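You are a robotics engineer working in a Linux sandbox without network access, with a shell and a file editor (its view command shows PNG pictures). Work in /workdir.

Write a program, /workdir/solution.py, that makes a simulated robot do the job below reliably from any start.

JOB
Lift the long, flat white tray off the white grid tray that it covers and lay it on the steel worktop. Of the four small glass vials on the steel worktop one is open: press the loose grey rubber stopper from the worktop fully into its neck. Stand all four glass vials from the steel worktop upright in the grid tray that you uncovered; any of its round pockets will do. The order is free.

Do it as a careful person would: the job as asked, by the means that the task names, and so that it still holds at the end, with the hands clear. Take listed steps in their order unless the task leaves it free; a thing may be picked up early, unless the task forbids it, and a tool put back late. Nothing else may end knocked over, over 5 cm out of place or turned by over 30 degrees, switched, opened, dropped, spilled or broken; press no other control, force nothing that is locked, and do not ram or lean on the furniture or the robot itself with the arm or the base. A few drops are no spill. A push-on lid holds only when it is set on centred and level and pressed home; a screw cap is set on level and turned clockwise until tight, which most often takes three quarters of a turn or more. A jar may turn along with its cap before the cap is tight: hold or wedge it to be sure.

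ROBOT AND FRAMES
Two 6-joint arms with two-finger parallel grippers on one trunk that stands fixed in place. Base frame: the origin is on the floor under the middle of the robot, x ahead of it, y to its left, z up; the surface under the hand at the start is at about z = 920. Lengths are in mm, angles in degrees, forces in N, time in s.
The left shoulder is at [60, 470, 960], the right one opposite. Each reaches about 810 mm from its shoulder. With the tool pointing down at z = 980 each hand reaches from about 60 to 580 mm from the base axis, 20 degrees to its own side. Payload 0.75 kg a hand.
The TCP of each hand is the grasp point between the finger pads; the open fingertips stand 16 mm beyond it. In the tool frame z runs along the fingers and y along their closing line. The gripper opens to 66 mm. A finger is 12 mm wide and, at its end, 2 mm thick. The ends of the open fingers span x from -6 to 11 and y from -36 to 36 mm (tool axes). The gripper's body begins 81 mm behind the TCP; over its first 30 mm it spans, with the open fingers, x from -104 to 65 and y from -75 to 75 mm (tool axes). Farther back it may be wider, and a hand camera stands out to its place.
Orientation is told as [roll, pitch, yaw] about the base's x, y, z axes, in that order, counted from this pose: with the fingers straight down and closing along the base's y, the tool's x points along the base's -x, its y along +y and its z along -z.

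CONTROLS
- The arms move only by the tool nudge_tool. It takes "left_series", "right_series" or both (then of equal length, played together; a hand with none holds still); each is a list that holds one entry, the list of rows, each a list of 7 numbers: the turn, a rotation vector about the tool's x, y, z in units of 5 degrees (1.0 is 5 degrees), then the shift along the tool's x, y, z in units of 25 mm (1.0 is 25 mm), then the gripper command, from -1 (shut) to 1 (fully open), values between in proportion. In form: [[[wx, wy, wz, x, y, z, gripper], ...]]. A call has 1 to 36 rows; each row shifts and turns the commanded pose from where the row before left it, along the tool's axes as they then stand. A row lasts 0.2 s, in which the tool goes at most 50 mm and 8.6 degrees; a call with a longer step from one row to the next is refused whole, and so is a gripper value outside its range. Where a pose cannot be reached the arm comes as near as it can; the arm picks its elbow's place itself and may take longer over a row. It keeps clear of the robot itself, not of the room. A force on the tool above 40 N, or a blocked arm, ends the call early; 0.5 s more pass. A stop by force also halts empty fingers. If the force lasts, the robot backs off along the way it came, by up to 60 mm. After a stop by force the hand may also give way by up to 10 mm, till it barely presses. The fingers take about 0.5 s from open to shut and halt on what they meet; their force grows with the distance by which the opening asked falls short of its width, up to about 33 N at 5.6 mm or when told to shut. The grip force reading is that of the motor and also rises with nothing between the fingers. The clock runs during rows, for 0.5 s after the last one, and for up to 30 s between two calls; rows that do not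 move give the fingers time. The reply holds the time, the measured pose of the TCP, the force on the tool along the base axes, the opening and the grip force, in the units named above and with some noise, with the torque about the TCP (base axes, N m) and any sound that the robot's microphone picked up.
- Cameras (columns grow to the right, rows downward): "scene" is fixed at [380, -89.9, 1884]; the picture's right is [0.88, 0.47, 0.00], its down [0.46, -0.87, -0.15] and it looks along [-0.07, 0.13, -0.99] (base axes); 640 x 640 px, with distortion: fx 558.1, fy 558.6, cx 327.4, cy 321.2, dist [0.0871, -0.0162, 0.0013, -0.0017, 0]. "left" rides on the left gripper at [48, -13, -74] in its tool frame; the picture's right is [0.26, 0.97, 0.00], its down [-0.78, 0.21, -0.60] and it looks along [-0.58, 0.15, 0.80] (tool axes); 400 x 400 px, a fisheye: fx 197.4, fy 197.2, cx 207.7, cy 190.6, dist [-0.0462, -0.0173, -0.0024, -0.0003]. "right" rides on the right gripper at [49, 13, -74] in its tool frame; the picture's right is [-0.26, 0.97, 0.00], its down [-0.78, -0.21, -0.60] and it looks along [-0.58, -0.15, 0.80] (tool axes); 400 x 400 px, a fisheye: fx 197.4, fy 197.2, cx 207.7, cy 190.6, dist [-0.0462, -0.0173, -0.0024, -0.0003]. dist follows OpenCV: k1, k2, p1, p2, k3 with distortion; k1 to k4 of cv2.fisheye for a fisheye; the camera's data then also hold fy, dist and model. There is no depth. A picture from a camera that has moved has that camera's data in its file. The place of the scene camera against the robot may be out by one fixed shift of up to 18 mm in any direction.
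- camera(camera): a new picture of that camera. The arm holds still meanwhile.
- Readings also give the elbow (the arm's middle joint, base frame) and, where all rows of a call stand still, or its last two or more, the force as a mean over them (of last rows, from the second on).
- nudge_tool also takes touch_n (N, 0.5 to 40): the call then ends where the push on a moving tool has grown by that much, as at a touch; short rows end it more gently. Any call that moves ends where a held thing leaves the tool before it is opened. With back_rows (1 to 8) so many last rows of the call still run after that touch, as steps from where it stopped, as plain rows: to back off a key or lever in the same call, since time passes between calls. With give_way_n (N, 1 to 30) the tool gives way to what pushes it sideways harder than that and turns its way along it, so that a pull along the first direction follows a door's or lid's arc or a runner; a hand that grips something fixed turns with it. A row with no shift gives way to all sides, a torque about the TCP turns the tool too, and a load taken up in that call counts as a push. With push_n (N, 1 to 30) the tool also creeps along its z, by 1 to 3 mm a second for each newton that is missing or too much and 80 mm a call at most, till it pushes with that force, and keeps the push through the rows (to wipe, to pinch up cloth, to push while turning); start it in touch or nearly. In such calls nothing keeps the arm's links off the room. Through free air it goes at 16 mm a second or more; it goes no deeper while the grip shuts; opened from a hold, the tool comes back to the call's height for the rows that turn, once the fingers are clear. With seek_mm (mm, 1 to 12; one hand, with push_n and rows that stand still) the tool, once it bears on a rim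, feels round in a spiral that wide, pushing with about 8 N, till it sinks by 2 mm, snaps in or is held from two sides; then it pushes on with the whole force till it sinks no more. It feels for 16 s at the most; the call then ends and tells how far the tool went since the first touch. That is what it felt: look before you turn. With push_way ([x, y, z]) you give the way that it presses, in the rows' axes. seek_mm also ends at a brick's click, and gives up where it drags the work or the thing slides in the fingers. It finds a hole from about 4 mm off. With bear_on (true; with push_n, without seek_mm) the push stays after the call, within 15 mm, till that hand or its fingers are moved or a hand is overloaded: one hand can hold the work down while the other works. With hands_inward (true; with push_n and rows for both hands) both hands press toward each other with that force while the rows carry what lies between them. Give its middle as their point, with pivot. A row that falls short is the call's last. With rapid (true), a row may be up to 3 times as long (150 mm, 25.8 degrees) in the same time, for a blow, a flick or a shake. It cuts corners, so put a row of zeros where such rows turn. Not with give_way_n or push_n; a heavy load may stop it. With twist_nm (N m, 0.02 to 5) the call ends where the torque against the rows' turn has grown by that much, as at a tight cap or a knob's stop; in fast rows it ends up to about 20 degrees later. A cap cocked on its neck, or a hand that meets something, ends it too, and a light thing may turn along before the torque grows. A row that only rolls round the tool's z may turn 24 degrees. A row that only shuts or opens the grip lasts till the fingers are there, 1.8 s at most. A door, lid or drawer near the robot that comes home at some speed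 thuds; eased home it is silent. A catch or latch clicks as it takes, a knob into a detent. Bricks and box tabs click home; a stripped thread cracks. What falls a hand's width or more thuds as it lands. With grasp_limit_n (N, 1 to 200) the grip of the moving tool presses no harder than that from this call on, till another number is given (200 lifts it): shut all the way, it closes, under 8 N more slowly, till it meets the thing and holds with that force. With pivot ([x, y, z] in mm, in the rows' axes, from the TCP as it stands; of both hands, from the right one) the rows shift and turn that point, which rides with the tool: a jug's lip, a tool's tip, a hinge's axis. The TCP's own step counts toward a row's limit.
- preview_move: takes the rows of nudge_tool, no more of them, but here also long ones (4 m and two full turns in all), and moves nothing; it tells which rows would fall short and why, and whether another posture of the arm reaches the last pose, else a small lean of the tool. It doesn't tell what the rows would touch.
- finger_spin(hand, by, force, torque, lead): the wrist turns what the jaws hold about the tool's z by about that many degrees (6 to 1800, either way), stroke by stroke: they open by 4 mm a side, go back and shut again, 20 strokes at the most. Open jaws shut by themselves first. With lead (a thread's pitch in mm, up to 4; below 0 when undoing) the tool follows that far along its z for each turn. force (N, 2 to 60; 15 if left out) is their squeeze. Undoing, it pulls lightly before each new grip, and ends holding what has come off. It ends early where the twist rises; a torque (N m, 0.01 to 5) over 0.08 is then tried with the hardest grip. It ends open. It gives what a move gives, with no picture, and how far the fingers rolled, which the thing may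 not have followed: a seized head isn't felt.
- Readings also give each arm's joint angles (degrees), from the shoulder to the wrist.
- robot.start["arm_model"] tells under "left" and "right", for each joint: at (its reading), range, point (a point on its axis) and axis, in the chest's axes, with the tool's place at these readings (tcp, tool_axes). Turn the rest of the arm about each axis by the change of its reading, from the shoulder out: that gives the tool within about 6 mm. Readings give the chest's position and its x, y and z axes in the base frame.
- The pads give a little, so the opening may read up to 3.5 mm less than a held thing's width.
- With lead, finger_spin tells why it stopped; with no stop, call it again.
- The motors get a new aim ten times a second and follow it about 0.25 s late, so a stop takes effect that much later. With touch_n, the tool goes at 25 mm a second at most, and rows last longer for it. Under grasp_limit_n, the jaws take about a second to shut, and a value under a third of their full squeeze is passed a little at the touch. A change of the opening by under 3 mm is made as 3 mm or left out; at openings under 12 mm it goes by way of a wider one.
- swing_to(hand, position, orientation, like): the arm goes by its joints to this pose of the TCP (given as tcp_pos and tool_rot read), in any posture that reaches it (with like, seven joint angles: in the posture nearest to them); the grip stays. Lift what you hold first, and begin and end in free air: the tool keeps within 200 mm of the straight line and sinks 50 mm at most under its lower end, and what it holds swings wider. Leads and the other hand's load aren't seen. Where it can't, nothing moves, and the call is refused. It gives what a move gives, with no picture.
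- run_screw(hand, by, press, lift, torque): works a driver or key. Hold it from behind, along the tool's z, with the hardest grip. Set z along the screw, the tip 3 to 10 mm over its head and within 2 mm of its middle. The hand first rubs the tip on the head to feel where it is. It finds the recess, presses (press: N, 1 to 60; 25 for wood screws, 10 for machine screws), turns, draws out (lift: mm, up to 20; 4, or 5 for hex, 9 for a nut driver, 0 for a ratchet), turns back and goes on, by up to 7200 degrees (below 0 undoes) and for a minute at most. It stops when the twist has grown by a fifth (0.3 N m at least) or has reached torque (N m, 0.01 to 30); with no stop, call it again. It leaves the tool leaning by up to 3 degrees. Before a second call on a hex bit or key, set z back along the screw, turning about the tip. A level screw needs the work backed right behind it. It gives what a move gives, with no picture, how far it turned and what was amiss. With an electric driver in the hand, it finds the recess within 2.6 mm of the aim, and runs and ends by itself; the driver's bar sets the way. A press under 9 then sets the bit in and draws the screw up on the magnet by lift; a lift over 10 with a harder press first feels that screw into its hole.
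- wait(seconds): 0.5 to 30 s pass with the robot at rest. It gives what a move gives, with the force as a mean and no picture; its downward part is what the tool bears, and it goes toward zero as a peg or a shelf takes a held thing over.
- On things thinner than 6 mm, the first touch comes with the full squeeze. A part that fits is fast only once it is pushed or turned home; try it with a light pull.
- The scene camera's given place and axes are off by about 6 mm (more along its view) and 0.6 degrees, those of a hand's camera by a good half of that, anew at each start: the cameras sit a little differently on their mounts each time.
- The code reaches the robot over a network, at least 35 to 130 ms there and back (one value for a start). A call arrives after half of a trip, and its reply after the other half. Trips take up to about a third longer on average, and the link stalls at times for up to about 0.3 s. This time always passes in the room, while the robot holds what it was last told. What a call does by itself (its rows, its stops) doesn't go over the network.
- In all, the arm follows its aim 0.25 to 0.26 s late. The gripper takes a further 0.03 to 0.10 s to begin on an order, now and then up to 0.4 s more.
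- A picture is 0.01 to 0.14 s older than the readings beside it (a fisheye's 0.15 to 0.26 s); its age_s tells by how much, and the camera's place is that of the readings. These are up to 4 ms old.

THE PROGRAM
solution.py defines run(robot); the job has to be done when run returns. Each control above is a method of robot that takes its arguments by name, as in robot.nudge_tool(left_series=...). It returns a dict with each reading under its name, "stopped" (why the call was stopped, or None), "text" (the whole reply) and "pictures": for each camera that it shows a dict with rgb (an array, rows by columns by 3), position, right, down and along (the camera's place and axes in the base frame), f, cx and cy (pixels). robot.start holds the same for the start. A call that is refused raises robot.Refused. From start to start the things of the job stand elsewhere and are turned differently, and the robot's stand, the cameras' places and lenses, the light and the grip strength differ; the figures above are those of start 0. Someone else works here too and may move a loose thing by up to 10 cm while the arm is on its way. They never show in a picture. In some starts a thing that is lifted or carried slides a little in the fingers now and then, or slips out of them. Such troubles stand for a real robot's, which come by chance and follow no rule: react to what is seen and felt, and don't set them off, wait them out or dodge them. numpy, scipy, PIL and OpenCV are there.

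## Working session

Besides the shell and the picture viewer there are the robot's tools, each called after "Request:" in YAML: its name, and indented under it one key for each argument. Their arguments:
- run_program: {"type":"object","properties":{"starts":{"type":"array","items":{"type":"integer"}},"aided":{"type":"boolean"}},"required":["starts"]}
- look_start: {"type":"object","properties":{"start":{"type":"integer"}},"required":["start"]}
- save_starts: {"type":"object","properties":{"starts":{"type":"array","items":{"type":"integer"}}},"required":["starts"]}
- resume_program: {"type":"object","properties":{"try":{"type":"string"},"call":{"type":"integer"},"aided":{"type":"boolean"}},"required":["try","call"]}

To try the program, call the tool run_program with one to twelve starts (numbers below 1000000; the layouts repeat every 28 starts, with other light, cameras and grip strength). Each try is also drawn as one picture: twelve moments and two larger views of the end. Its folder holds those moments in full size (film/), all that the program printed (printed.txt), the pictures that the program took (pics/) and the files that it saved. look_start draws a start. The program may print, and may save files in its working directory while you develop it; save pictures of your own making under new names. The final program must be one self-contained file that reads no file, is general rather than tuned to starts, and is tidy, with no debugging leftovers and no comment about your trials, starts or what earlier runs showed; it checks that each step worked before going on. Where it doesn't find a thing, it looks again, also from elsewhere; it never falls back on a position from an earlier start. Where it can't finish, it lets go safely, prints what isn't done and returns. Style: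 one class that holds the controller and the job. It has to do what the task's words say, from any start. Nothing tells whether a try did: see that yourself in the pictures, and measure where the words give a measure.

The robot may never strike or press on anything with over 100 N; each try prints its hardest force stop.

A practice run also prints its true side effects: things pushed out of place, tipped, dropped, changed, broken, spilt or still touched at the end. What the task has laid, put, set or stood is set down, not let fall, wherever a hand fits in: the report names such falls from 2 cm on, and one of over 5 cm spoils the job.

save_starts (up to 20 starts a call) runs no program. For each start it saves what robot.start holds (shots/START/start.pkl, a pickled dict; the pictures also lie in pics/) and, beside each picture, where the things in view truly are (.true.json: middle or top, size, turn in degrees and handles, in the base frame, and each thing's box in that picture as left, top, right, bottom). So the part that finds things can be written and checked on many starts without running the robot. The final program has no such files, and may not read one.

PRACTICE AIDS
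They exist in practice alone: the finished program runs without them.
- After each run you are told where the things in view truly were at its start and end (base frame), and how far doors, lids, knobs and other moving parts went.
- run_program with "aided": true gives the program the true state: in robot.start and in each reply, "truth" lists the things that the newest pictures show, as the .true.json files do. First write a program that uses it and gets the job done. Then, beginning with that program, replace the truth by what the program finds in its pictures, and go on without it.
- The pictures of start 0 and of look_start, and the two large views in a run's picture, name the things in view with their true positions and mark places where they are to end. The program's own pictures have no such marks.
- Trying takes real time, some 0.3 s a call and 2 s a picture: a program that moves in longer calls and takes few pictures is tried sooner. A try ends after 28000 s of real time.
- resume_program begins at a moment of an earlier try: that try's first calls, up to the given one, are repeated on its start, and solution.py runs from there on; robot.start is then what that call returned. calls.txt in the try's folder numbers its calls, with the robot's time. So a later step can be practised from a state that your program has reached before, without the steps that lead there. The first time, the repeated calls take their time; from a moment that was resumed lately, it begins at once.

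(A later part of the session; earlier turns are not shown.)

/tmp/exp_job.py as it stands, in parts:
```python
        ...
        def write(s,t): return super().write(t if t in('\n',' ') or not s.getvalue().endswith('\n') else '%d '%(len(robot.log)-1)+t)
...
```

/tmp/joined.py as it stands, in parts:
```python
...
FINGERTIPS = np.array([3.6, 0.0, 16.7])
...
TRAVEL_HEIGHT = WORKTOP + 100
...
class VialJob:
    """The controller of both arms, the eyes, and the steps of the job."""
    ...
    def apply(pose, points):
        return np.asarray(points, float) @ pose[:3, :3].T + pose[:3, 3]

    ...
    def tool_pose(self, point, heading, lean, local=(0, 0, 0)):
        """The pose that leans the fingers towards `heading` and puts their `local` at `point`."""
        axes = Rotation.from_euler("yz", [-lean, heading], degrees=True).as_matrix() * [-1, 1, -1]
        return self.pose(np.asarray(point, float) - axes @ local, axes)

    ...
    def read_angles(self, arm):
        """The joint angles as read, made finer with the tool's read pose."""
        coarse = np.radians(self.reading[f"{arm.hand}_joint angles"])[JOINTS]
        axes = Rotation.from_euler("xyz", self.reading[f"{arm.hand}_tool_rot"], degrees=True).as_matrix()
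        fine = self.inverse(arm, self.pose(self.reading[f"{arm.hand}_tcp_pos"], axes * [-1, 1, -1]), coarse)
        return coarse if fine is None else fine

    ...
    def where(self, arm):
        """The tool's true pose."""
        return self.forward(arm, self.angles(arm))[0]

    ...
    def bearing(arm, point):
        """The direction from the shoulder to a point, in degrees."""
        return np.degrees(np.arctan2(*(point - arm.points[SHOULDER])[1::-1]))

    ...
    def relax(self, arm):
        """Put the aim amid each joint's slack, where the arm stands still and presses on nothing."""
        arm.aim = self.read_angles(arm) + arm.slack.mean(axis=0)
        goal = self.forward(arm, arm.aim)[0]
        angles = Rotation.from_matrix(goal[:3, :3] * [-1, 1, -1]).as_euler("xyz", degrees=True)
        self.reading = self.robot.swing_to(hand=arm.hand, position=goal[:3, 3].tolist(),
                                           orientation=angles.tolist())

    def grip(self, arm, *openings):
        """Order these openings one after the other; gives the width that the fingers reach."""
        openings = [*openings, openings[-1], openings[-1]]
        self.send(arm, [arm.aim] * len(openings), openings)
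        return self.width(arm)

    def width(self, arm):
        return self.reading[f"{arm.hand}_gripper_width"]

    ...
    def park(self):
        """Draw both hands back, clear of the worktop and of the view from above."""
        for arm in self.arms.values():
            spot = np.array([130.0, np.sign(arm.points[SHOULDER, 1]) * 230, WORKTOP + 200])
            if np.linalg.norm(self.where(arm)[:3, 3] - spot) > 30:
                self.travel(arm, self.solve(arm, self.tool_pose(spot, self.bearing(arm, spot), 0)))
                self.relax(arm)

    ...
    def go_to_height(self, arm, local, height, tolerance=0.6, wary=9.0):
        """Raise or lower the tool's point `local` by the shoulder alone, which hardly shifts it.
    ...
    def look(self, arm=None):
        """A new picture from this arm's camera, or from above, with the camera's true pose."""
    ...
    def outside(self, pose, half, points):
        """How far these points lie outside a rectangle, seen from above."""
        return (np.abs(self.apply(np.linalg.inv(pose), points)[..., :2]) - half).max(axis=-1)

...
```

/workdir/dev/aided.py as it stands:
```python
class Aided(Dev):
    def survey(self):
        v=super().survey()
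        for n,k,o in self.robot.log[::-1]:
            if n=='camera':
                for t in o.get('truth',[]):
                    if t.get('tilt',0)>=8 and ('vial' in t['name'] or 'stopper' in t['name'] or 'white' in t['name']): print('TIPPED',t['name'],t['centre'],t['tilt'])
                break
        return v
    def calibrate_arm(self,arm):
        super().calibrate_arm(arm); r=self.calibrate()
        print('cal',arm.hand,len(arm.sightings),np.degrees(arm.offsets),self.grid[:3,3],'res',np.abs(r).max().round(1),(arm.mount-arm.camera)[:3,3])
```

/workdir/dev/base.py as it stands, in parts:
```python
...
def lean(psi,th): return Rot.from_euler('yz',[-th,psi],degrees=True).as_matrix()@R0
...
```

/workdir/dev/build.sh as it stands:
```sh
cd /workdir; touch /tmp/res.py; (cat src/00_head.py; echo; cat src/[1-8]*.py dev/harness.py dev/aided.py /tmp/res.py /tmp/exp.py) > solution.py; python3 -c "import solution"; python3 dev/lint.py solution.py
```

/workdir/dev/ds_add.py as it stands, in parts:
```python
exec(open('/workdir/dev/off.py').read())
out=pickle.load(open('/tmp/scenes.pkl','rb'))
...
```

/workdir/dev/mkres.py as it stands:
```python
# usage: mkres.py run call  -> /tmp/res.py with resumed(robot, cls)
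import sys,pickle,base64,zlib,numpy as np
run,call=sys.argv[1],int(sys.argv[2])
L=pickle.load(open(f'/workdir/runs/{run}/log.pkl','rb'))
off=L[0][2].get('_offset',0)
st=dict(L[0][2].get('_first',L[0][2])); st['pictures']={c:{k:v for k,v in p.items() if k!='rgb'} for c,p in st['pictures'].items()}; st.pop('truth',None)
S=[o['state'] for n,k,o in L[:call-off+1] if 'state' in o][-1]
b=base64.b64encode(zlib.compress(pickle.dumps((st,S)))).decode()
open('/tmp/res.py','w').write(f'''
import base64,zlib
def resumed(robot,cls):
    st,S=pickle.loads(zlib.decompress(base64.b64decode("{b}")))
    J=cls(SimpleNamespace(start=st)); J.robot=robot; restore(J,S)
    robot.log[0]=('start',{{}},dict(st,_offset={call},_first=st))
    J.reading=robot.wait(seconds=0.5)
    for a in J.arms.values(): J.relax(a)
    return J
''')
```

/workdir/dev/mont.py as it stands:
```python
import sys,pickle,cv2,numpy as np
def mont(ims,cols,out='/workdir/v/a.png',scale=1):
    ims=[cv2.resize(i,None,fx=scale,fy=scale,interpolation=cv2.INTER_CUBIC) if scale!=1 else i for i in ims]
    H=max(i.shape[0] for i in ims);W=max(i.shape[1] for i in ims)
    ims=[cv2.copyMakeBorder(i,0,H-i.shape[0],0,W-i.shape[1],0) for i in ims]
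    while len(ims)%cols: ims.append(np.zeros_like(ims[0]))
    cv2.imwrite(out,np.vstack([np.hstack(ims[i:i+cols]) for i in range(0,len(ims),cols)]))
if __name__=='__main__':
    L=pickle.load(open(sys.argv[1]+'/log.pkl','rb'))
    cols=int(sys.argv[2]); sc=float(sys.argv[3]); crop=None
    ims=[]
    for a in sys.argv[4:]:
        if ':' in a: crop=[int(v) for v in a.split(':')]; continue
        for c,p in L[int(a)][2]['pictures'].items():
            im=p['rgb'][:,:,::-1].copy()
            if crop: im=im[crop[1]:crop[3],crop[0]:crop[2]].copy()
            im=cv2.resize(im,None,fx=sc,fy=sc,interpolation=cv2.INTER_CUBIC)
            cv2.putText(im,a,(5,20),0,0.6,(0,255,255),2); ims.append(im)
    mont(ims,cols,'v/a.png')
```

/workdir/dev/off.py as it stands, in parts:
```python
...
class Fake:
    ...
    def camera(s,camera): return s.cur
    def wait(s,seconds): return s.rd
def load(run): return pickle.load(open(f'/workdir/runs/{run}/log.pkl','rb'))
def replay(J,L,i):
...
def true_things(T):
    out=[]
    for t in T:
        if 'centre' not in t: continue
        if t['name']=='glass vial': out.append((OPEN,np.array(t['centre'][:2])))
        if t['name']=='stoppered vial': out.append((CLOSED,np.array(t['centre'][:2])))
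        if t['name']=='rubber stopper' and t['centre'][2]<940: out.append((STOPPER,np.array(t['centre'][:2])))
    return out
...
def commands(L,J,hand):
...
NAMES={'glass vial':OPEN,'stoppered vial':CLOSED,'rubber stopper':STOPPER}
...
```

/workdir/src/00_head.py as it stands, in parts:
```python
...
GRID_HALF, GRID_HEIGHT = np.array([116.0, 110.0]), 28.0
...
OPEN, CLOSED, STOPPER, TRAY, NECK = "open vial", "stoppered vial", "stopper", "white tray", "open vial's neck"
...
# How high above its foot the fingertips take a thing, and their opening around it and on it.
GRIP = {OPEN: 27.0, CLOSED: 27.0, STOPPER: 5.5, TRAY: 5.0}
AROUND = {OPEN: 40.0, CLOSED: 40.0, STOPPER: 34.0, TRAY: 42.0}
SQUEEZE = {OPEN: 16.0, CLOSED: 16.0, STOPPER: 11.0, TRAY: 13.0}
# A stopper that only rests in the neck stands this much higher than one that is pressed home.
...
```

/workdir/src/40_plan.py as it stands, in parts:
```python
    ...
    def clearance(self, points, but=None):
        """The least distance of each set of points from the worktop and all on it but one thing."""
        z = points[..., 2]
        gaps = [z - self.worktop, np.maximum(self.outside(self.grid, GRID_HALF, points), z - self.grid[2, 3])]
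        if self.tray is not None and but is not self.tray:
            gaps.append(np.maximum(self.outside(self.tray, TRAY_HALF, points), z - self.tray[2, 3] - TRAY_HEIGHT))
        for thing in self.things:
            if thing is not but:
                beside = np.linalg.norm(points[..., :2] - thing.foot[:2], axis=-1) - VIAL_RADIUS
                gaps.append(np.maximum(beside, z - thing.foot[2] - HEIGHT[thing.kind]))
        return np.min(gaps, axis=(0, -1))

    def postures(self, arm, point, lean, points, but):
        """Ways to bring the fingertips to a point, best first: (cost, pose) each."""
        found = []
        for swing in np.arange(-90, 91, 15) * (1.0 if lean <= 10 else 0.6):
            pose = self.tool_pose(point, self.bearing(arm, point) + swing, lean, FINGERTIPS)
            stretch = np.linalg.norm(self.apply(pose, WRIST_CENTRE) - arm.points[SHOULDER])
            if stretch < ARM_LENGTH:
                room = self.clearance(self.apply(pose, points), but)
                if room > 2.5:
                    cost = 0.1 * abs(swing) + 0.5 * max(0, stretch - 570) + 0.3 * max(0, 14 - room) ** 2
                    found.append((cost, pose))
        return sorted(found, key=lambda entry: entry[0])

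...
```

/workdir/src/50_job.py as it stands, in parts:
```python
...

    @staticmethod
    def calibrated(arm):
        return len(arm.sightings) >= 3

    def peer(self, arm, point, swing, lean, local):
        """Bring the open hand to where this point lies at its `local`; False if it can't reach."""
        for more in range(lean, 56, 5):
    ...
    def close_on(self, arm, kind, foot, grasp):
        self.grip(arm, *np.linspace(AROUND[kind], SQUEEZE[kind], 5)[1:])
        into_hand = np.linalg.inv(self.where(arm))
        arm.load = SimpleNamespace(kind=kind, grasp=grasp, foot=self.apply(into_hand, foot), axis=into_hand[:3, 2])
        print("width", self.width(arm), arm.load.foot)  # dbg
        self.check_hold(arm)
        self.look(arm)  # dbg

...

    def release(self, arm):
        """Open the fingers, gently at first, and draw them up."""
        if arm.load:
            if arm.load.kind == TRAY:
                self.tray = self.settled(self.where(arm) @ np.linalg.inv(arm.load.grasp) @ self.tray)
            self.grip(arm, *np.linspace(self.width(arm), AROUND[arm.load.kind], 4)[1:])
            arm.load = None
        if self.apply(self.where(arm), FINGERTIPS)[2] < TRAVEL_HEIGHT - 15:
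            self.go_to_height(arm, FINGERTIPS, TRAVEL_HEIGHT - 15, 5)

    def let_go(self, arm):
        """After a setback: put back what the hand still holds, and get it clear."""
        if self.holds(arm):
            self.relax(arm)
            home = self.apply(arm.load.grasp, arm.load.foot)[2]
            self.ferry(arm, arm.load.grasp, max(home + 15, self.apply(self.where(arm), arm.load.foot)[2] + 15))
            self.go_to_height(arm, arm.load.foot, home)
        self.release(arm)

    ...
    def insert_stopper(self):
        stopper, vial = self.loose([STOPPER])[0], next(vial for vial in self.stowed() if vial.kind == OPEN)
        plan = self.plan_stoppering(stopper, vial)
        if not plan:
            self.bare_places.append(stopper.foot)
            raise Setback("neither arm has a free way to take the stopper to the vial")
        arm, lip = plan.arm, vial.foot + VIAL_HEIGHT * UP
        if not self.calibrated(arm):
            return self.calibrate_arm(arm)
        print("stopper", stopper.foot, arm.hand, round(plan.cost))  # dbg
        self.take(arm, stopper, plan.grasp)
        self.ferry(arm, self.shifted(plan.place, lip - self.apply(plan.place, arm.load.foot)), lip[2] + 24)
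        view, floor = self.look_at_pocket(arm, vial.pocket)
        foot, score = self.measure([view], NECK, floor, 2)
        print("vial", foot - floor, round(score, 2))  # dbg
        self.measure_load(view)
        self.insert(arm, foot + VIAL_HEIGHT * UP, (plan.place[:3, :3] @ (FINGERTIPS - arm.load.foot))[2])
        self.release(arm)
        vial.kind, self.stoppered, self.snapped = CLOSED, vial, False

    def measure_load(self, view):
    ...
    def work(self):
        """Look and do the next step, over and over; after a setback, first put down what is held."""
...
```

View /workdir/v/a.png

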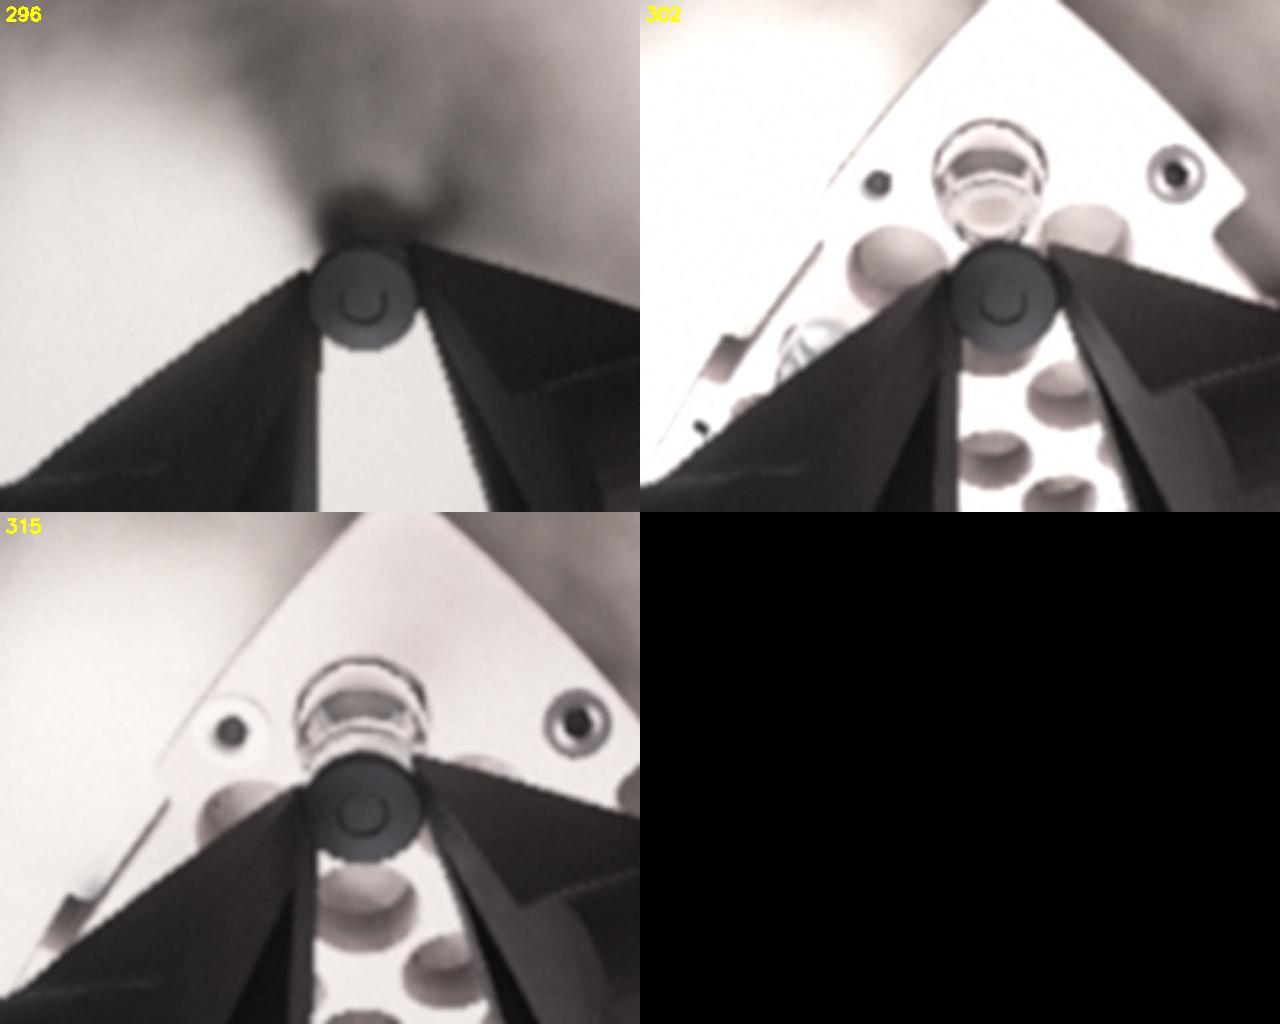

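```bash
cd /workdir; cat > dev/moved.py <<'E'
exec(open('/workdir/dev/off.py').read())
for run in sys.argv[1:] or sorted(os.listdir('runs')):
    if int(run[:3])<21 or not os.path.exists(f'runs/{run}/log.pkl'): continue
    L=load(run); seen=None; out=[]
    for i,(n,k,o) in enumerate(L):
        if 'truth' not in o: continue
        T=[t for t in o['truth'] if t['name'] in NAMES and t['centre'][2]<(930 if t['name']=='rubber stopper' else 944.5) and t.get('tilt',0)<20]
        if seen is None: seen=[]; first=True
        for t in T:
            d=min([np.linalg.norm(np.subtract(t['centre'],s['centre'])) for s in seen if s['name']==t['name']],default=999)
            if d>4:
                if not first: out.append((i,t['name'][:9],t['centre'],round(d)))
                seen.append(t)
        first=False
    if out: print(run,out)
E
python3 dev/moved.py
python3 dev/mkres.py 030_start11 315
cat > /tmp/exp.py <<'E'
def tell(J,arm,label):
    J.look(arm); T=J.robot.log[-1][2]['truth']; v=[t for t in T if t['name']=='glass vial'][0]
    s=min([t for t in T if t['name']=='rubber stopper'],key=lambda t:np.linalg.norm(np.subtract(t['centre'],v['centre'])))
    print(label,J.width(arm),v['centre'],v['tilt'],s['centre'],s['tilt'],J.apply(J.where(arm),FINGERTIPS))
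def experiment(robot):
    J=resumed(robot,Aided,relax=False); arm=J.arms['right']; arm.aim=J.read_angles(arm)+arm.slack.mean(axis=0); arm.opening=11
    tell(J,arm,'before')
    J.grip(arm,*np.linspace(J.width(arm),34,4)[1:]); tell(J,arm,'open')
    J.relax(arm); tell(J,arm,'relaxed')
    J.go_to_height(arm,FINGERTIPS,TRAVEL_HEIGHT-15,5); tell(J,arm,'up')
    J.park(); J.look(); print([(t['centre'],t['tilt']) for t in robot.log[-1][2]['truth'] if t['name']=='rubber stopper'])
E
sed -i 's/def resumed(robot,cls):/def resumed(robot,cls,relax=True):/; s/    for a in J.arms.values(): J.relax(a)/    for a in J.arms.values():\n        if relax or J.width(a)>30: J.relax(a)/' dev/mkres.py; python3 dev/mkres.py 030_start11 315; sh dev/build.sh
```

```text
021_start1 [(72, 'glass via', [522.0, -282.0, 944.0], 89), (142, 'glass via', [943.0, 281.0, 939.0], 703), (142, 'glass via', [943.0, 313.0, 939.0], 32), (142, 'glass via', [943.0, 346.0, 939.0], 33), (144, 'glass via', [943.0, 411.0, 939.0], 65), (150, 'glass via', [979.0, 281.0, 939.0], 36)]
022_start10 [(136, 'glass via', [943.0, 181.0, 939.0], 667), (136, 'glass via', [943.0, 213.0, 939.0], 32), (136, 'glass via', [943.0, 246.0, 939.0], 33), (143, 'glass via', [943.0, 278.0, 939.0], 32)]
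022_start12 [(141, 'glass via', [943.0, 313.0, 939.0], 724), (141, 'glass via', [943.0, 346.0, 939.0], 33), (141, 'glass via', [943.0, 378.0, 939.0], 32), (142, 'glass via', [943.0, 281.0, 939.0], 32), (146, 'glass via', [979.0, 281.0, 939.0], 36), (153, 'glass via', [943.0, 411.0, 939.0], 33)]
022_start14 [(134, 'glass via', [1043.0, 281.0, 939.0], 750), (134, 'glass via', [1043.0, 313.0, 939.0], 32), (134, 'glass via', [1043.0, 346.0, 939.0], 33), (146, 'glass via', [1043.0, 378.0, 939.0], 32), (243, 'stoppered', [444.0, -264.0, 944.0], 21)]
022_start19 [(155, 'glass via', [993.0, 231.0, 939.0], 713), (155, 'glass via', [993.0, 263.0, 939.0], 32), (155, 'glass via', [993.0, 296.0, 939.0], 33), (158, 'glass via', [993.0, 328.0, 939.0], 32), (159, 'glass via', [993.0, 361.0, 939.0], 33)]
022_start5 [(141, 'glass via', [943.0, 281.0, 939.0], 740), (141, 'glass via', [943.0, 313.0, 939.0], 32), (141, 'glass via', [943.0, 346.0, 939.0], 33), (143, 'glass via', [943.0, 411.0, 939.0], 65), (150, 'glass via', [980.0, 281.0, 939.0], 37)]
022_start8 [(200, 'glass via', [943.0, 381.0, 939.0], 650), (200, 'glass via', [943.0, 413.0, 939.0], 32), (394, 'stoppered', [515.0, -52.0, 944.0], 5)]
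026_start14 [(169, 'glass via', [1043.0, 281.0, 939.0], 750), (169, 'glass via', [1043.0, 313.0, 939.0], 32), (169, 'glass via', [1043.0, 346.0, 939.0], 33), (180, 'glass via', [1043.0, 378.0, 939.0], 32)]
026_start5 [(170, 'glass via', [943.0, 281.0, 939.0], 740), (170, 'glass via', [943.0, 313.0, 939.0], 32), (170, 'glass via', [943.0, 346.0, 939.0], 33), (172, 'glass via', [943.0, 411.0, 939.0], 65), (180, 'glass via', [980.0, 281.0, 939.0], 37)]
026_start8 [(175, 'glass via', [943.0, 381.0, 939.0], 650), (175, 'glass via', [943.0, 413.0, 939.0], 32)]
027_start0 [(191, 'glass via', [943.0, 281.0, 939.0], 780), (191, 'glass via', [943.0, 313.0, 939.0], 32), (191, 'glass via', [943.0, 346.0, 939.0], 33), (194, 'glass via', [943.0, 411.0, 939.0], 65), (202, 'glass via', [980.0, 281.0, 939.0], 37)]
027_start2 [(197, 'glass via', [943.0, 281.0, 939.0], 658), (197, 'glass via', [943.0, 313.0, 939.0], 32), (207, 'glass via', [980.0, 281.0, 939.0], 37), (219, 'glass via', [943.0, 378.0, 939.0], 65)]
027_start4 [(188, 'glass via', [943.0, 281.0, 939.0], 754), (188, 'glass via', [943.0, 313.0, 939.0], 32), (188, 'glass via', [943.0, 346.0, 939.0], 33), (194, 'glass via', [979.0, 281.0, 939.0], 36)]
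027_start6 [(194, 'glass via', [943.0, 281.0, 939.0], 733), (194, 'glass via', [943.0, 313.0, 939.0], 32), (194, 'glass via', [943.0, 346.0, 939.0], 33), (197, 'glass via', [943.0, 411.0, 939.0], 65)]
029_start8 [(153, 'glass via', [943.0, 381.0, 939.0], 650), (155, 'glass via', [943.0, 413.0, 939.0], 32)]
030_start11 [(191, 'glass via', [943.0, 281.0, 939.0], 822), (194, 'glass via', [943.0, 411.0, 939.0], 130), (200, 'glass via', [979.0, 281.0, 939.0], 36), (205, 'glass via', [943.0, 313.0, 939.0], 32)]
030_start13 [(190, 'glass via', [943.0, 331.0, 939.0], 667), (192, 'glass via', [943.0, 363.0, 939.0], 32), (204, 'glass via', [943.0, 396.0, 939.0], 33), (207, 'glass via', [980.0, 331.0, 939.0], 37)]
030_start15 [(197, 'glass via', [943.0, 281.0, 939.0], 757), (197, 'glass via', [943.0, 313.0, 939.0], 32), (197, 'glass via', [943.0, 346.0, 939.0], 33), (200, 'glass via', [943.0, 411.0, 939.0], 65), (212, 'glass via', [980.0, 281.0, 939.0], 37)]
030_start16 [(196, 'glass via', [943.0, 281.0, 939.0], 665), (196, 'glass via', [943.0, 346.0, 939.0], 65), (204, 'glass via', [943.0, 411.0, 939.0], 65)]
030_start17 [(199, 'glass via', [943.0, 281.0, 939.0], 688), (199, 'glass via', [943.0, 313.0, 939.0], 32)]
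030_start7 [(191, 'glass via', [943.0, 281.0, 939.0], 669), (194, 'glass via', [943.0, 411.0, 939.0], 130), (204, 'glass via', [979.0, 281.0, 939.0], 36)]
030_start8 [(189, 'glass via', [943.0, 381.0, 939.0], 650), (191, 'glass via', [943.0, 413.0, 939.0], 32)]
030_start9 [(197, 'glass via', [943.0, 281.0, 939.0], 700), (200, 'glass via', [943.0, 411.0, 939.0], 130), (209, 'glass via', [980.0, 281.0, 939.0], 37)]
```

Request:
resume_program:
  try: "030_start11"
  call: 315
  aided: true

```text
start 11: the program ran to its end; ended at 526 s after 17 calls; force stops 0; side effects: none; picture: runs/031_start11/film.png
truly, at the start (base frame, mm): flat white tray middle [430.0, 50.0, 957.0], turned -90.0 degrees; steel worktop top [426.0, 197.0, 920.0], turned -90.0 degrees; glass vial middle [357.0, -295.0, 944.0], turned -12.0 degrees; side grid tray middle [430.0, 50.0, 934.0], turned -90.0 degrees; stoppered vial middle [530.0, 250.0, 944.0], turned -90.0 degrees; stoppered vial middle [520.0, -150.0, 944.0], turned -90.0 degrees; stoppered vial middle [360.0, -250.0, 944.0], turned -90.0 degrees; rubber stopper middle [360.0, -250.0, 966.0], turned -90.0 degrees; rubber stopper middle [330.0, -150.0, 925.0], turned -90.0 degrees; rubber stopper middle [520.0, -150.0, 966.0], turned -90.0 degrees; rubber stopper middle [530.0, 250.0, 966.0], turned -90.0 degrees
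truly, at the end (base frame, mm): flat white tray middle [369.0, 371.0, 929.0], turned -90.0 degrees; steel worktop top [426.0, 197.0, 920.0], turned -90.0 degrees; glass vial middle [357.0, -31.0, 956.0], turned -14.0 degrees; side grid tray middle [430.0, 50.0, 934.0], turned -90.0 degrees; stoppered vial middle [429.0, 132.0, 956.0], turned -108.0 degrees; stoppered vial middle [430.0, -31.0, 956.0], turned -75.0 degrees; stoppered vial middle [503.0, -32.0, 956.0], turned -81.0 degrees; rubber stopper middle [357.0, -31.0, 980.0], turned -97.0 degrees; rubber stopper middle [429.0, 132.0, 978.0], turned -108.0 degrees; rubber stopper middle [430.0, -31.0, 978.0], turned -75.0 degrees; rubber stopper middle [503.0, -32.0, 978.0], turned -81.0 degrees
truly, parts that move: lane stop peg slides from 0 (shut) to 25 (open) mm: 0 at the start, 0 to 0 on the way, 0 at the end; main switch turns from 0 (shut) to 60 (open) degrees: 60 at the start, 60 to 60 on the way, 60 at the end
before 17.4 [357.0, -32.0, 956.0] 0 [358.0, -31.0, 982.0] 1 [357.62 -33.18 979.88]
open 34.3 [357.0, -31.0, 956.0] 0 [357.0, -31.0, 980.0] 0 [357.48 -32.7  976.87]
relaxed 34.3 [357.0, -31.0, 956.0] 0 [357.0, -31.0, 980.0] 0 [358.   -32.06 975.46]
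up 34.3 [357.0, -31.0, 956.0] 0 [357.0, -31.0, 980.0] 0 [ 357.68  -33.98 1009.09]
[([357.0, -31.0, 980.0], 0), ([429.0, 132.0, 978.0], 0), ([430.0, -31.0, 978.0], 0), ([503.0, -32.0, 978.0], 0)]
```

```bash
cd /workdir; python3 - <<'E'
import pickle
L=pickle.load(open('runs/030_start11/log.pkl','rb'))
calls=[(n,k) for n,k,o in L[316:321]]
open('/tmp/exp.py','w').write(f'''
CALLS={calls!r}
def experiment(robot):
    for n,k in CALLS:
        o=getattr(robot,n)(**k)
        T=robot.camera(camera='right')['truth']
        print(n,o['right_tcp_pos'],[(t['centre'],t['tilt']) for t in T if t['name']=='rubber stopper' and t['centre'][0]<400])
''')
E
sh dev/build.sh
```

```text
(no output)
```

Request:
resume_program:
  try: "030_start11"
  call: 315
  aided: true

```text
start 11: the program ran to its end; ended at 519 s after 10 calls; force stops 0; side effects: none; picture: runs/032_start11/film.png
truly, at the start (base frame, mm): flat white tray middle [430.0, 50.0, 957.0], turned -90.0 degrees; steel worktop top [426.0, 197.0, 920.0], turned -90.0 degrees; glass vial middle [357.0, -295.0, 944.0], turned -12.0 degrees; side grid tray middle [430.0, 50.0, 934.0], turned -90.0 degrees; stoppered vial middle [530.0, 250.0, 944.0], turned -90.0 degrees; stoppered vial middle [520.0, -150.0, 944.0], turned -90.0 degrees; stoppered vial middle [360.0, -250.0, 944.0], turned -90.0 degrees; rubber stopper middle [360.0, -250.0, 966.0], turned -90.0 degrees; rubber stopper middle [330.0, -150.0, 925.0], turned -90.0 degrees; rubber stopper middle [520.0, -150.0, 966.0], turned -90.0 degrees; rubber stopper middle [530.0, 250.0, 966.0], turned -90.0 degrees
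truly, at the end (base frame, mm): flat white tray middle [369.0, 371.0, 929.0], turned -90.0 degrees; steel worktop top [426.0, 197.0, 920.0], turned -90.0 degrees; glass vial middle [357.0, -31.0, 956.0], turned -13.0 degrees; side grid tray middle [430.0, 50.0, 934.0], turned -90.0 degrees; stoppered vial middle [429.0, 132.0, 956.0], turned -108.0 degrees; stoppered vial middle [430.0, -31.0, 956.0], turned -75.0 degrees; stoppered vial middle [503.0, -32.0, 956.0], turned -81.0 degrees; rubber stopper middle [296.0, -2.0, 925.0], turned 140.0 degrees; rubber stopper middle [429.0, 132.0, 978.0], turned -108.0 degrees; rubber stopper middle [430.0, -31.0, 978.0], turned -75.0 degrees; rubber stopper middle [503.0, -32.0, 978.0], turned -81.0 degrees
nudge_tool [358.1, -29.1, 997.3] [([296.0, -2.0, 925.0], 180)]
nudge_tool [357.6, -30.5, 1013.8] [([296.0, -2.0, 925.0], 180)]
nudge_tool [357.3, -31.0, 1023.2] [([296.0, -2.0, 925.0], 180)]
nudge_tool [124.1, -229.0, 1125.6] [([296.0, -2.0, 925.0], 180)]
swing_to [124.2, -229.2, 1125.5] [([296.0, -2.0, 925.0], 180)]
```

```bash
cd /workdir; cat > /tmp/exp.py <<'E'
def rows(ops): return [[[0,0,0,0,0,0,o/33-1] for o in ops]]
def tell(robot,o,label):
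    T=robot.camera(camera='right')['truth']
    print(label,o['right_tcp_pos'],o['right_gripper_width'],o['right_gripper_force'],[(t['centre'],t['tilt'],t['yaw']) for t in T if t['name'] in('rubber stopper','glass vial') and t['centre'][0]<400])
def experiment(robot):
    tell(robot,robot.wait(seconds=0.7),'wait')
    tell(robot,robot.nudge_tool(right_series=rows([22.9,28.5,34,34,34])),'fast')
    for k in range(12):
        tell(robot,robot.nudge_tool(right_series=rows([28,22,17,11,11,11])),'shut')
        tell(robot,robot.nudge_tool(right_series=rows([22.9,28.5,34,34,34])),'fast')
        if robot.log[-2][2]['right_gripper_width']<30: break
E
sed -i 's/for k in range(12)/for k in range(0)/' /tmp/exp.py; sh dev/build.sh
```

```text
(no output)
```

Request:
resume_program:
  try: "030_start11"
  call: 315
  aided: true

```text
start 11: the program ran to its end; ended at 510 s after 4 calls; force stops 0; side effects: stopper is still touched; spare vial is still touched; picture: runs/033_start11/film.png
truly, at the start (base frame, mm): flat white tray middle [430.0, 50.0, 957.0], turned -90.0 degrees; steel worktop top [426.0, 197.0, 920.0], turned -90.0 degrees; glass vial middle [357.0, -295.0, 944.0], turned -12.0 degrees; side grid tray middle [430.0, 50.0, 934.0], turned -90.0 degrees; stoppered vial middle [530.0, 250.0, 944.0], turned -90.0 degrees; stoppered vial middle [520.0, -150.0, 944.0], turned -90.0 degrees; stoppered vial middle [360.0, -250.0, 944.0], turned -90.0 degrees; rubber stopper middle [360.0, -250.0, 966.0], turned -90.0 degrees; rubber stopper middle [330.0, -150.0, 925.0], turned -90.0 degrees; rubber stopper middle [520.0, -150.0, 966.0], turned -90.0 degrees; rubber stopper middle [530.0, 250.0, 966.0], turned -90.0 degrees
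truly, at the end (base frame, mm): flat white tray middle [369.0, 371.0, 929.0], turned -90.0 degrees; steel worktop top [426.0, 197.0, 920.0], turned -90.0 degrees; glass vial middle [353.0, -29.0, 958.0], turned -15.0 degrees; side grid tray middle [430.0, 50.0, 934.0], turned -90.0 degrees; stoppered vial middle [429.0, 132.0, 956.0], turned -108.0 degrees; stoppered vial middle [430.0, -31.0, 956.0], turned -75.0 degrees; stoppered vial middle [503.0, -32.0, 956.0], turned -81.0 degrees; rubber stopper middle [351.0, -26.0, 982.0], turned -82.0 degrees; rubber stopper middle [430.0, -31.0, 978.0], turned -75.0 degrees; rubber stopper middle [503.0, -32.0, 978.0], turned -81.0 degrees; rubber stopper middle [429.0, 132.0, 978.0], turned -108.0 degrees; central grid tray middle [766.0, -126.0, 934.0], turned -90.0 degrees; left grid tray middle [766.0, 96.0, 934.0], turned -90.0 degrees
wait [358.3, -29.1, 997.9] 17.4 32.8 [([357.0, -32.0, 956.0], 1, -14.0), ([358.0, -31.0, 982.0], 1, -82.0)]
fast [358.2, -27.7, 997.2] 34.6 0.1 [([353.0, -29.0, 958.0], 12, -15.0), ([351.0, -26.0, 982.0], 2, -82.0)]
```

```bash
cd /workdir; python3 - <<'E'
exec(open('dev/off.py').read())
L=load('030_start11'); J=VialJob(Fake(L[0][2]))
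for h,a in J.arms.items(): print(h,np.degrees(a.limits).round().tolist(),np.degrees(a.rest))
print(a.points,a.axes)
aim=[c for i,k,o,q,c in commands(L,J,'right') if i==313][0]
open('/tmp/exp.py','w').write(f'''
def tell(J,arm,label):
    J.look(arm); T=J.robot.log[-1][2]['truth']
    print(label,J.width(arm),J.apply(J.where(arm),FINGERTIPS),[(t['centre'],t['tilt'],t['yaw']) for t in T if t['name'] in('rubber stopper','glass vial') and t['centre'][0]<400])
def experiment(robot):
    J=resumed(robot,Aided,relax=None); arm=J.arms['right']; arm.aim=np.radians({aim.tolist()}); arm.opening=11
    tell(J,arm,'before'); z=J.apply(J.where(arm),FINGERTIPS)[2]
    for k in range(5):
        J.go_to_height(arm,FINGERTIPS,J.apply(J.where(arm),FINGERTIPS)[2]+1.0,0.4); tell(J,arm,'eased')
        J.grip(arm,*np.linspace(J.width(arm),34,4)[1:]); tell(J,arm,'open')
        if k<4:
            J.grip(arm,28,22,17,11); J.go_to_height(arm,FINGERTIPS,z+6,2); print(J.go_to_height(arm,FINGERTIPS,z-1.5))
''')
E
sed -i 's/if relax or J.width(a)>30: J.relax(a)/if relax: J.relax(a)/' dev/mkres.py; python3 dev/mkres.py 030_start11 315; sh dev/build.sh; grep -h -E "^[0-9]+ insert 0 [2-6]\." runs/030*/out.txt runs/027*/out.txt | cut -c1-60
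```

```text
left [[-175.0, 175.0], [-104.0, 70.0], [2.0, 178.0], [-175.0, 175.0], [-105.0, 126.0], [-175.0, 175.0]] [  61.43   30.14   34.6     0.06  116.08   61.31]
right [[-175.0, 175.0], [-104.0, 70.0], [2.0, 178.0], [-175.0, 175.0], [-105.0, 126.0], [-175.0, 175.0]] [  49.27    1.21   77.09    0.03  102.34   49.14]
[[  60.1 -470.   912.1]
 [  60.1 -470.   960.1]
 [ 103.1 -420.1 1258.8]
 [ 230.8 -271.7 1299.3]
 [ 294.7 -197.5 1319.6]
 [ 293.9 -198.3 1214.9]] [[ 0.    0.    1.  ]
 [-0.76  0.65  0.  ]
 [-0.76  0.65  0.  ]
 [ 0.64  0.74  0.2 ]
 [-0.76  0.65  0.  ]
 [-0.01 -0.01 -1.  ]]
313 insert 0 3.6 0.3 [ 0.47  0.79 -3.3 ]
423 insert 0 3.2 0.5 [ 0.7   1.75 -2.75]
314 insert 0 5.4 0.6 [-0.38  1.04 -4.86]
316 insert 0 5.5 -0.1 [-0.2   0.69 -5.58]
320 insert 0 2.7 -0.0 [ 0.39  1.05 -2.76]
317 insert 0 2.5 0.0 [ 0.2   0.25 -2.45]
330 insert 0 3.3 0.6 [ 0.17  0.73 -2.75]
309 insert 0 4.1 0.3 [ 0.43 -1.02 -3.75]
318 insert 0 5.7 0.4 [-0.1   0.73 -5.24]
306 insert 0 5.1 0.1 [-0.23  0.36 -5.01]
320 insert 0 4.5 1.1 [ 0.64  1.11 -3.44]
310 insert 0 5.1 -0.2 [ 0.27  1.19 -5.26]
329 insert 0 3.2 0.1 [ 0.26  0.5  -3.19]
```

Request:
resume_program:
  try: "030_start11"
  call: 315
  aided: true

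```text
start 11: the program ran to its end; ended at 608 s after 92 calls; force stops 0; side effects: none; picture: runs/034_start11/film.png
truly, at the start (base frame, mm): flat white tray middle [430.0, 50.0, 957.0], turned -90.0 degrees; steel worktop top [426.0, 197.0, 920.0], turned -90.0 degrees; glass vial middle [357.0, -295.0, 944.0], turned -12.0 degrees; side grid tray middle [430.0, 50.0, 934.0], turned -90.0 degrees; stoppered vial middle [530.0, 250.0, 944.0], turned -90.0 degrees; stoppered vial middle [520.0, -150.0, 944.0], turned -90.0 degrees; stoppered vial middle [360.0, -250.0, 944.0], turned -90.0 degrees; rubber stopper middle [360.0, -250.0, 966.0], turned -90.0 degrees; rubber stopper middle [330.0, -150.0, 925.0], turned -90.0 degrees; rubber stopper middle [520.0, -150.0, 966.0], turned -90.0 degrees; rubber stopper middle [530.0, 250.0, 966.0], turned -90.0 degrees
truly, at the end (base frame, mm): flat white tray middle [369.0, 371.0, 929.0], turned -90.0 degrees; steel worktop top [426.0, 197.0, 920.0], turned -90.0 degrees; glass vial middle [358.0, -30.0, 956.0], turned -14.0 degrees; side grid tray middle [430.0, 50.0, 934.0], turned -90.0 degrees; stoppered vial middle [429.0, 132.0, 956.0], turned -108.0 degrees; stoppered vial middle [430.0, -31.0, 956.0], turned -75.0 degrees; stoppered vial middle [503.0, -32.0, 956.0], turned -81.0 degrees; rubber stopper middle [358.0, -30.0, 980.0], turned -81.0 degrees; rubber stopper middle [430.0, -31.0, 978.0], turned -75.0 degrees; rubber stopper middle [503.0, -32.0, 978.0], turned -81.0 degrees; rubber stopper middle [429.0, 132.0, 978.0], turned -108.0 degrees; central grid tray middle [766.0, -126.0, 934.0], turned -90.0 degrees; left grid tray middle [766.0, 96.0, 934.0], turned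 -90.0 degrees
before 17.4 [357.7  -33.3  979.69] [([357.0, -32.0, 956.0], 0, -14.0), ([358.0, -31.0, 982.0], 1, -82.0)]
eased 17.4 [357.74 -33.26 980.27] [([357.0, -32.0, 956.0], 0, -14.0), ([358.0, -31.0, 983.0], 1, -82.0)]
open 34.3 [357.53 -33.42 980.85] [([357.0, -31.0, 956.0], 0, -14.0), ([357.0, -31.0, 980.0], 0, -82.0)]
1.8700733714821354
eased 17.4 [357.98 -32.84 980.88] [([358.0, -31.0, 956.0], 0, -15.0), ([358.0, -31.0, 980.0], 0, -81.0)]
open 34.3 [357.55 -32.54 979.06] [([358.0, -31.0, 956.0], 0, -15.0), ([358.0, -31.0, 980.0], 0, -81.0)]
1.0817542708144856
eased 17.4 [357.08 -32.65 979.98] [([358.0, -30.0, 956.0], 0, -15.0), ([358.0, -30.0, 980.0], 0, -81.0)]
open 34.3 [356.97 -32.61 981.06] [([358.0, -30.0, 956.0], 0, -15.0), ([358.0, -30.0, 980.0], 0, -81.0)]
2.152426427750129
eased 17.4 [357.12 -32.9  981.46] [([358.0, -30.0, 956.0], 0, -14.0), ([358.0, -30.0, 980.0], 0, -81.0)]
open 33.8 [356.98 -33.11 981.26] [([358.0, -30.0, 956.0], 0, -14.0), ([358.0, -30.0, 980.0], 0, -81.0)]
2.6738317349623912
eased 17.4 [357.34 -32.87 981.95] [([358.0, -30.0, 956.0], 0, -14.0), ([358.0, -30.0, 980.0], 0, -81.0)]
open 34.3 [357.25 -33.05 982.65] [([358.0, -30.0, 956.0], 0, -14.0), ([358.0, -30.0, 980.0], 0, -81.0)]
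```

```bash
cd /workdir; python3 - <<'E'
def sub(p,a,b):
    s=open(p).read(); assert s.count(a)==1,(p,a,s.count(a)); open(p,'w').write(s.replace(a,b))
sub('src/00_head.py',"GRIP = {OPEN: 27.0, CLOSED: 27.0, STOPPER: 5.5, TRAY: 5.0}","GRIP = {OPEN: 22.0, CLOSED: 22.0, STOPPER: 6.3, TRAY: 5.0}")
sub('src/00_head.py',"SQUEEZE = {OPEN: 16.0, CLOSED: 16.0,","SQUEEZE = {OPEN: 9.0, CLOSED: 9.0,")
sub('src/40_plan.py','''        """The least distance of each set of points from the worktop and all on it but one thing."""
        z = points[..., 2]
        gaps = [z - self.worktop, np.maximum(self.outside(self.grid, GRID_HALF, points), z - self.grid[2, 3])]
''','''        """The least distance of these points from all but one thing; height above a flat top counts double."""
        z = points[..., 2]
        gaps = [2 * (z - self.worktop), np.maximum(self.outside(self.grid, GRID_HALF, points), 2 * (z - self.grid[2, 3]))]
''')
sub('src/40_plan.py','''        found = []
        for swing in np.arange(-90, 91, 15) * (1.0 if lean <= 10 else 0.6):
            pose = self.tool_pose(point, self.bearing(arm, point) + swing, lean, FINGERTIPS)
''','''        found = []
        for swing in np.arange(-90, 91, 15) * (1.0 if lean <= 10 else 0.6):
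            pose = self.tool_pose(point, self.bearing(arm, point) + swing, lean, self.leading_tip(lean))
''')
sub('src/40_plan.py','''    def postures(self''','''    @staticmethod
    def leading_tip(lean):
        """The point between the fingertips that a thing is best taken at: lower the more they lean."""
        return FINGERTIPS + [0.07 * lean, 0, 0]

    def postures(self''')
sub('src/50_job.py',"np.linspace(AROUND[kind], SQUEEZE[kind], 5)[1:]","np.linspace(AROUND[kind], SQUEEZE[kind], 6)[1:]")
sub('src/50_job.py','''(FINGERTIPS - arm.load.foot))[2])
        self.release(arm)
''','''(FINGERTIPS - arm.load.foot))[2])
        self.ease_off(arm)
        self.release(arm)
''')
sub('src/50_job.py','''    def release(self, arm):''','''    def ease_off(self, arm):
        """Lift the fingertips off what they bear on, so that they don't drag it along as they open."""
        self.go_to_height(arm, FINGERTIPS, self.apply(self.where(arm), FINGERTIPS)[2] + 1, 0.4)

    def release(self, arm):''')
sub('src/50_job.py',"self.go_to_height(arm, arm.load.foot, home)","self.go_to_height(arm, arm.load.foot, home, wary=25)")
E
cat > /tmp/exp_job.py <<'E'
def experiment(robot):
    import sys,io,contextlib
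    class Tee(io.StringIO):
        def write(s,t): return super().write(t if t in('\n',' ') or not s.getvalue().endswith('\n') else '%d '%(len(robot.log)-1)+t)
    buf=Tee(); buf.write('\n')
    try:
        with contextlib.redirect_stdout(buf): Aided(robot).work()
    finally:
        open('out.txt','w').write(buf.getvalue()); seen=set()
        for l in buf.getvalue().split('\n'):
            b=l.partition(' ')[2]
            if b.startswith(('Setback','STOPPED','TIPPED','Not done','LOST','GRID')) and b[:30] not in seen and 'limit at 40' not in b: seen.add(b[:30]); print(l[:100])
E
cp /tmp/exp_job.py /tmp/exp.py; : > /tmp/res.py; sh dev/build.sh
```

```text
(no output)
```

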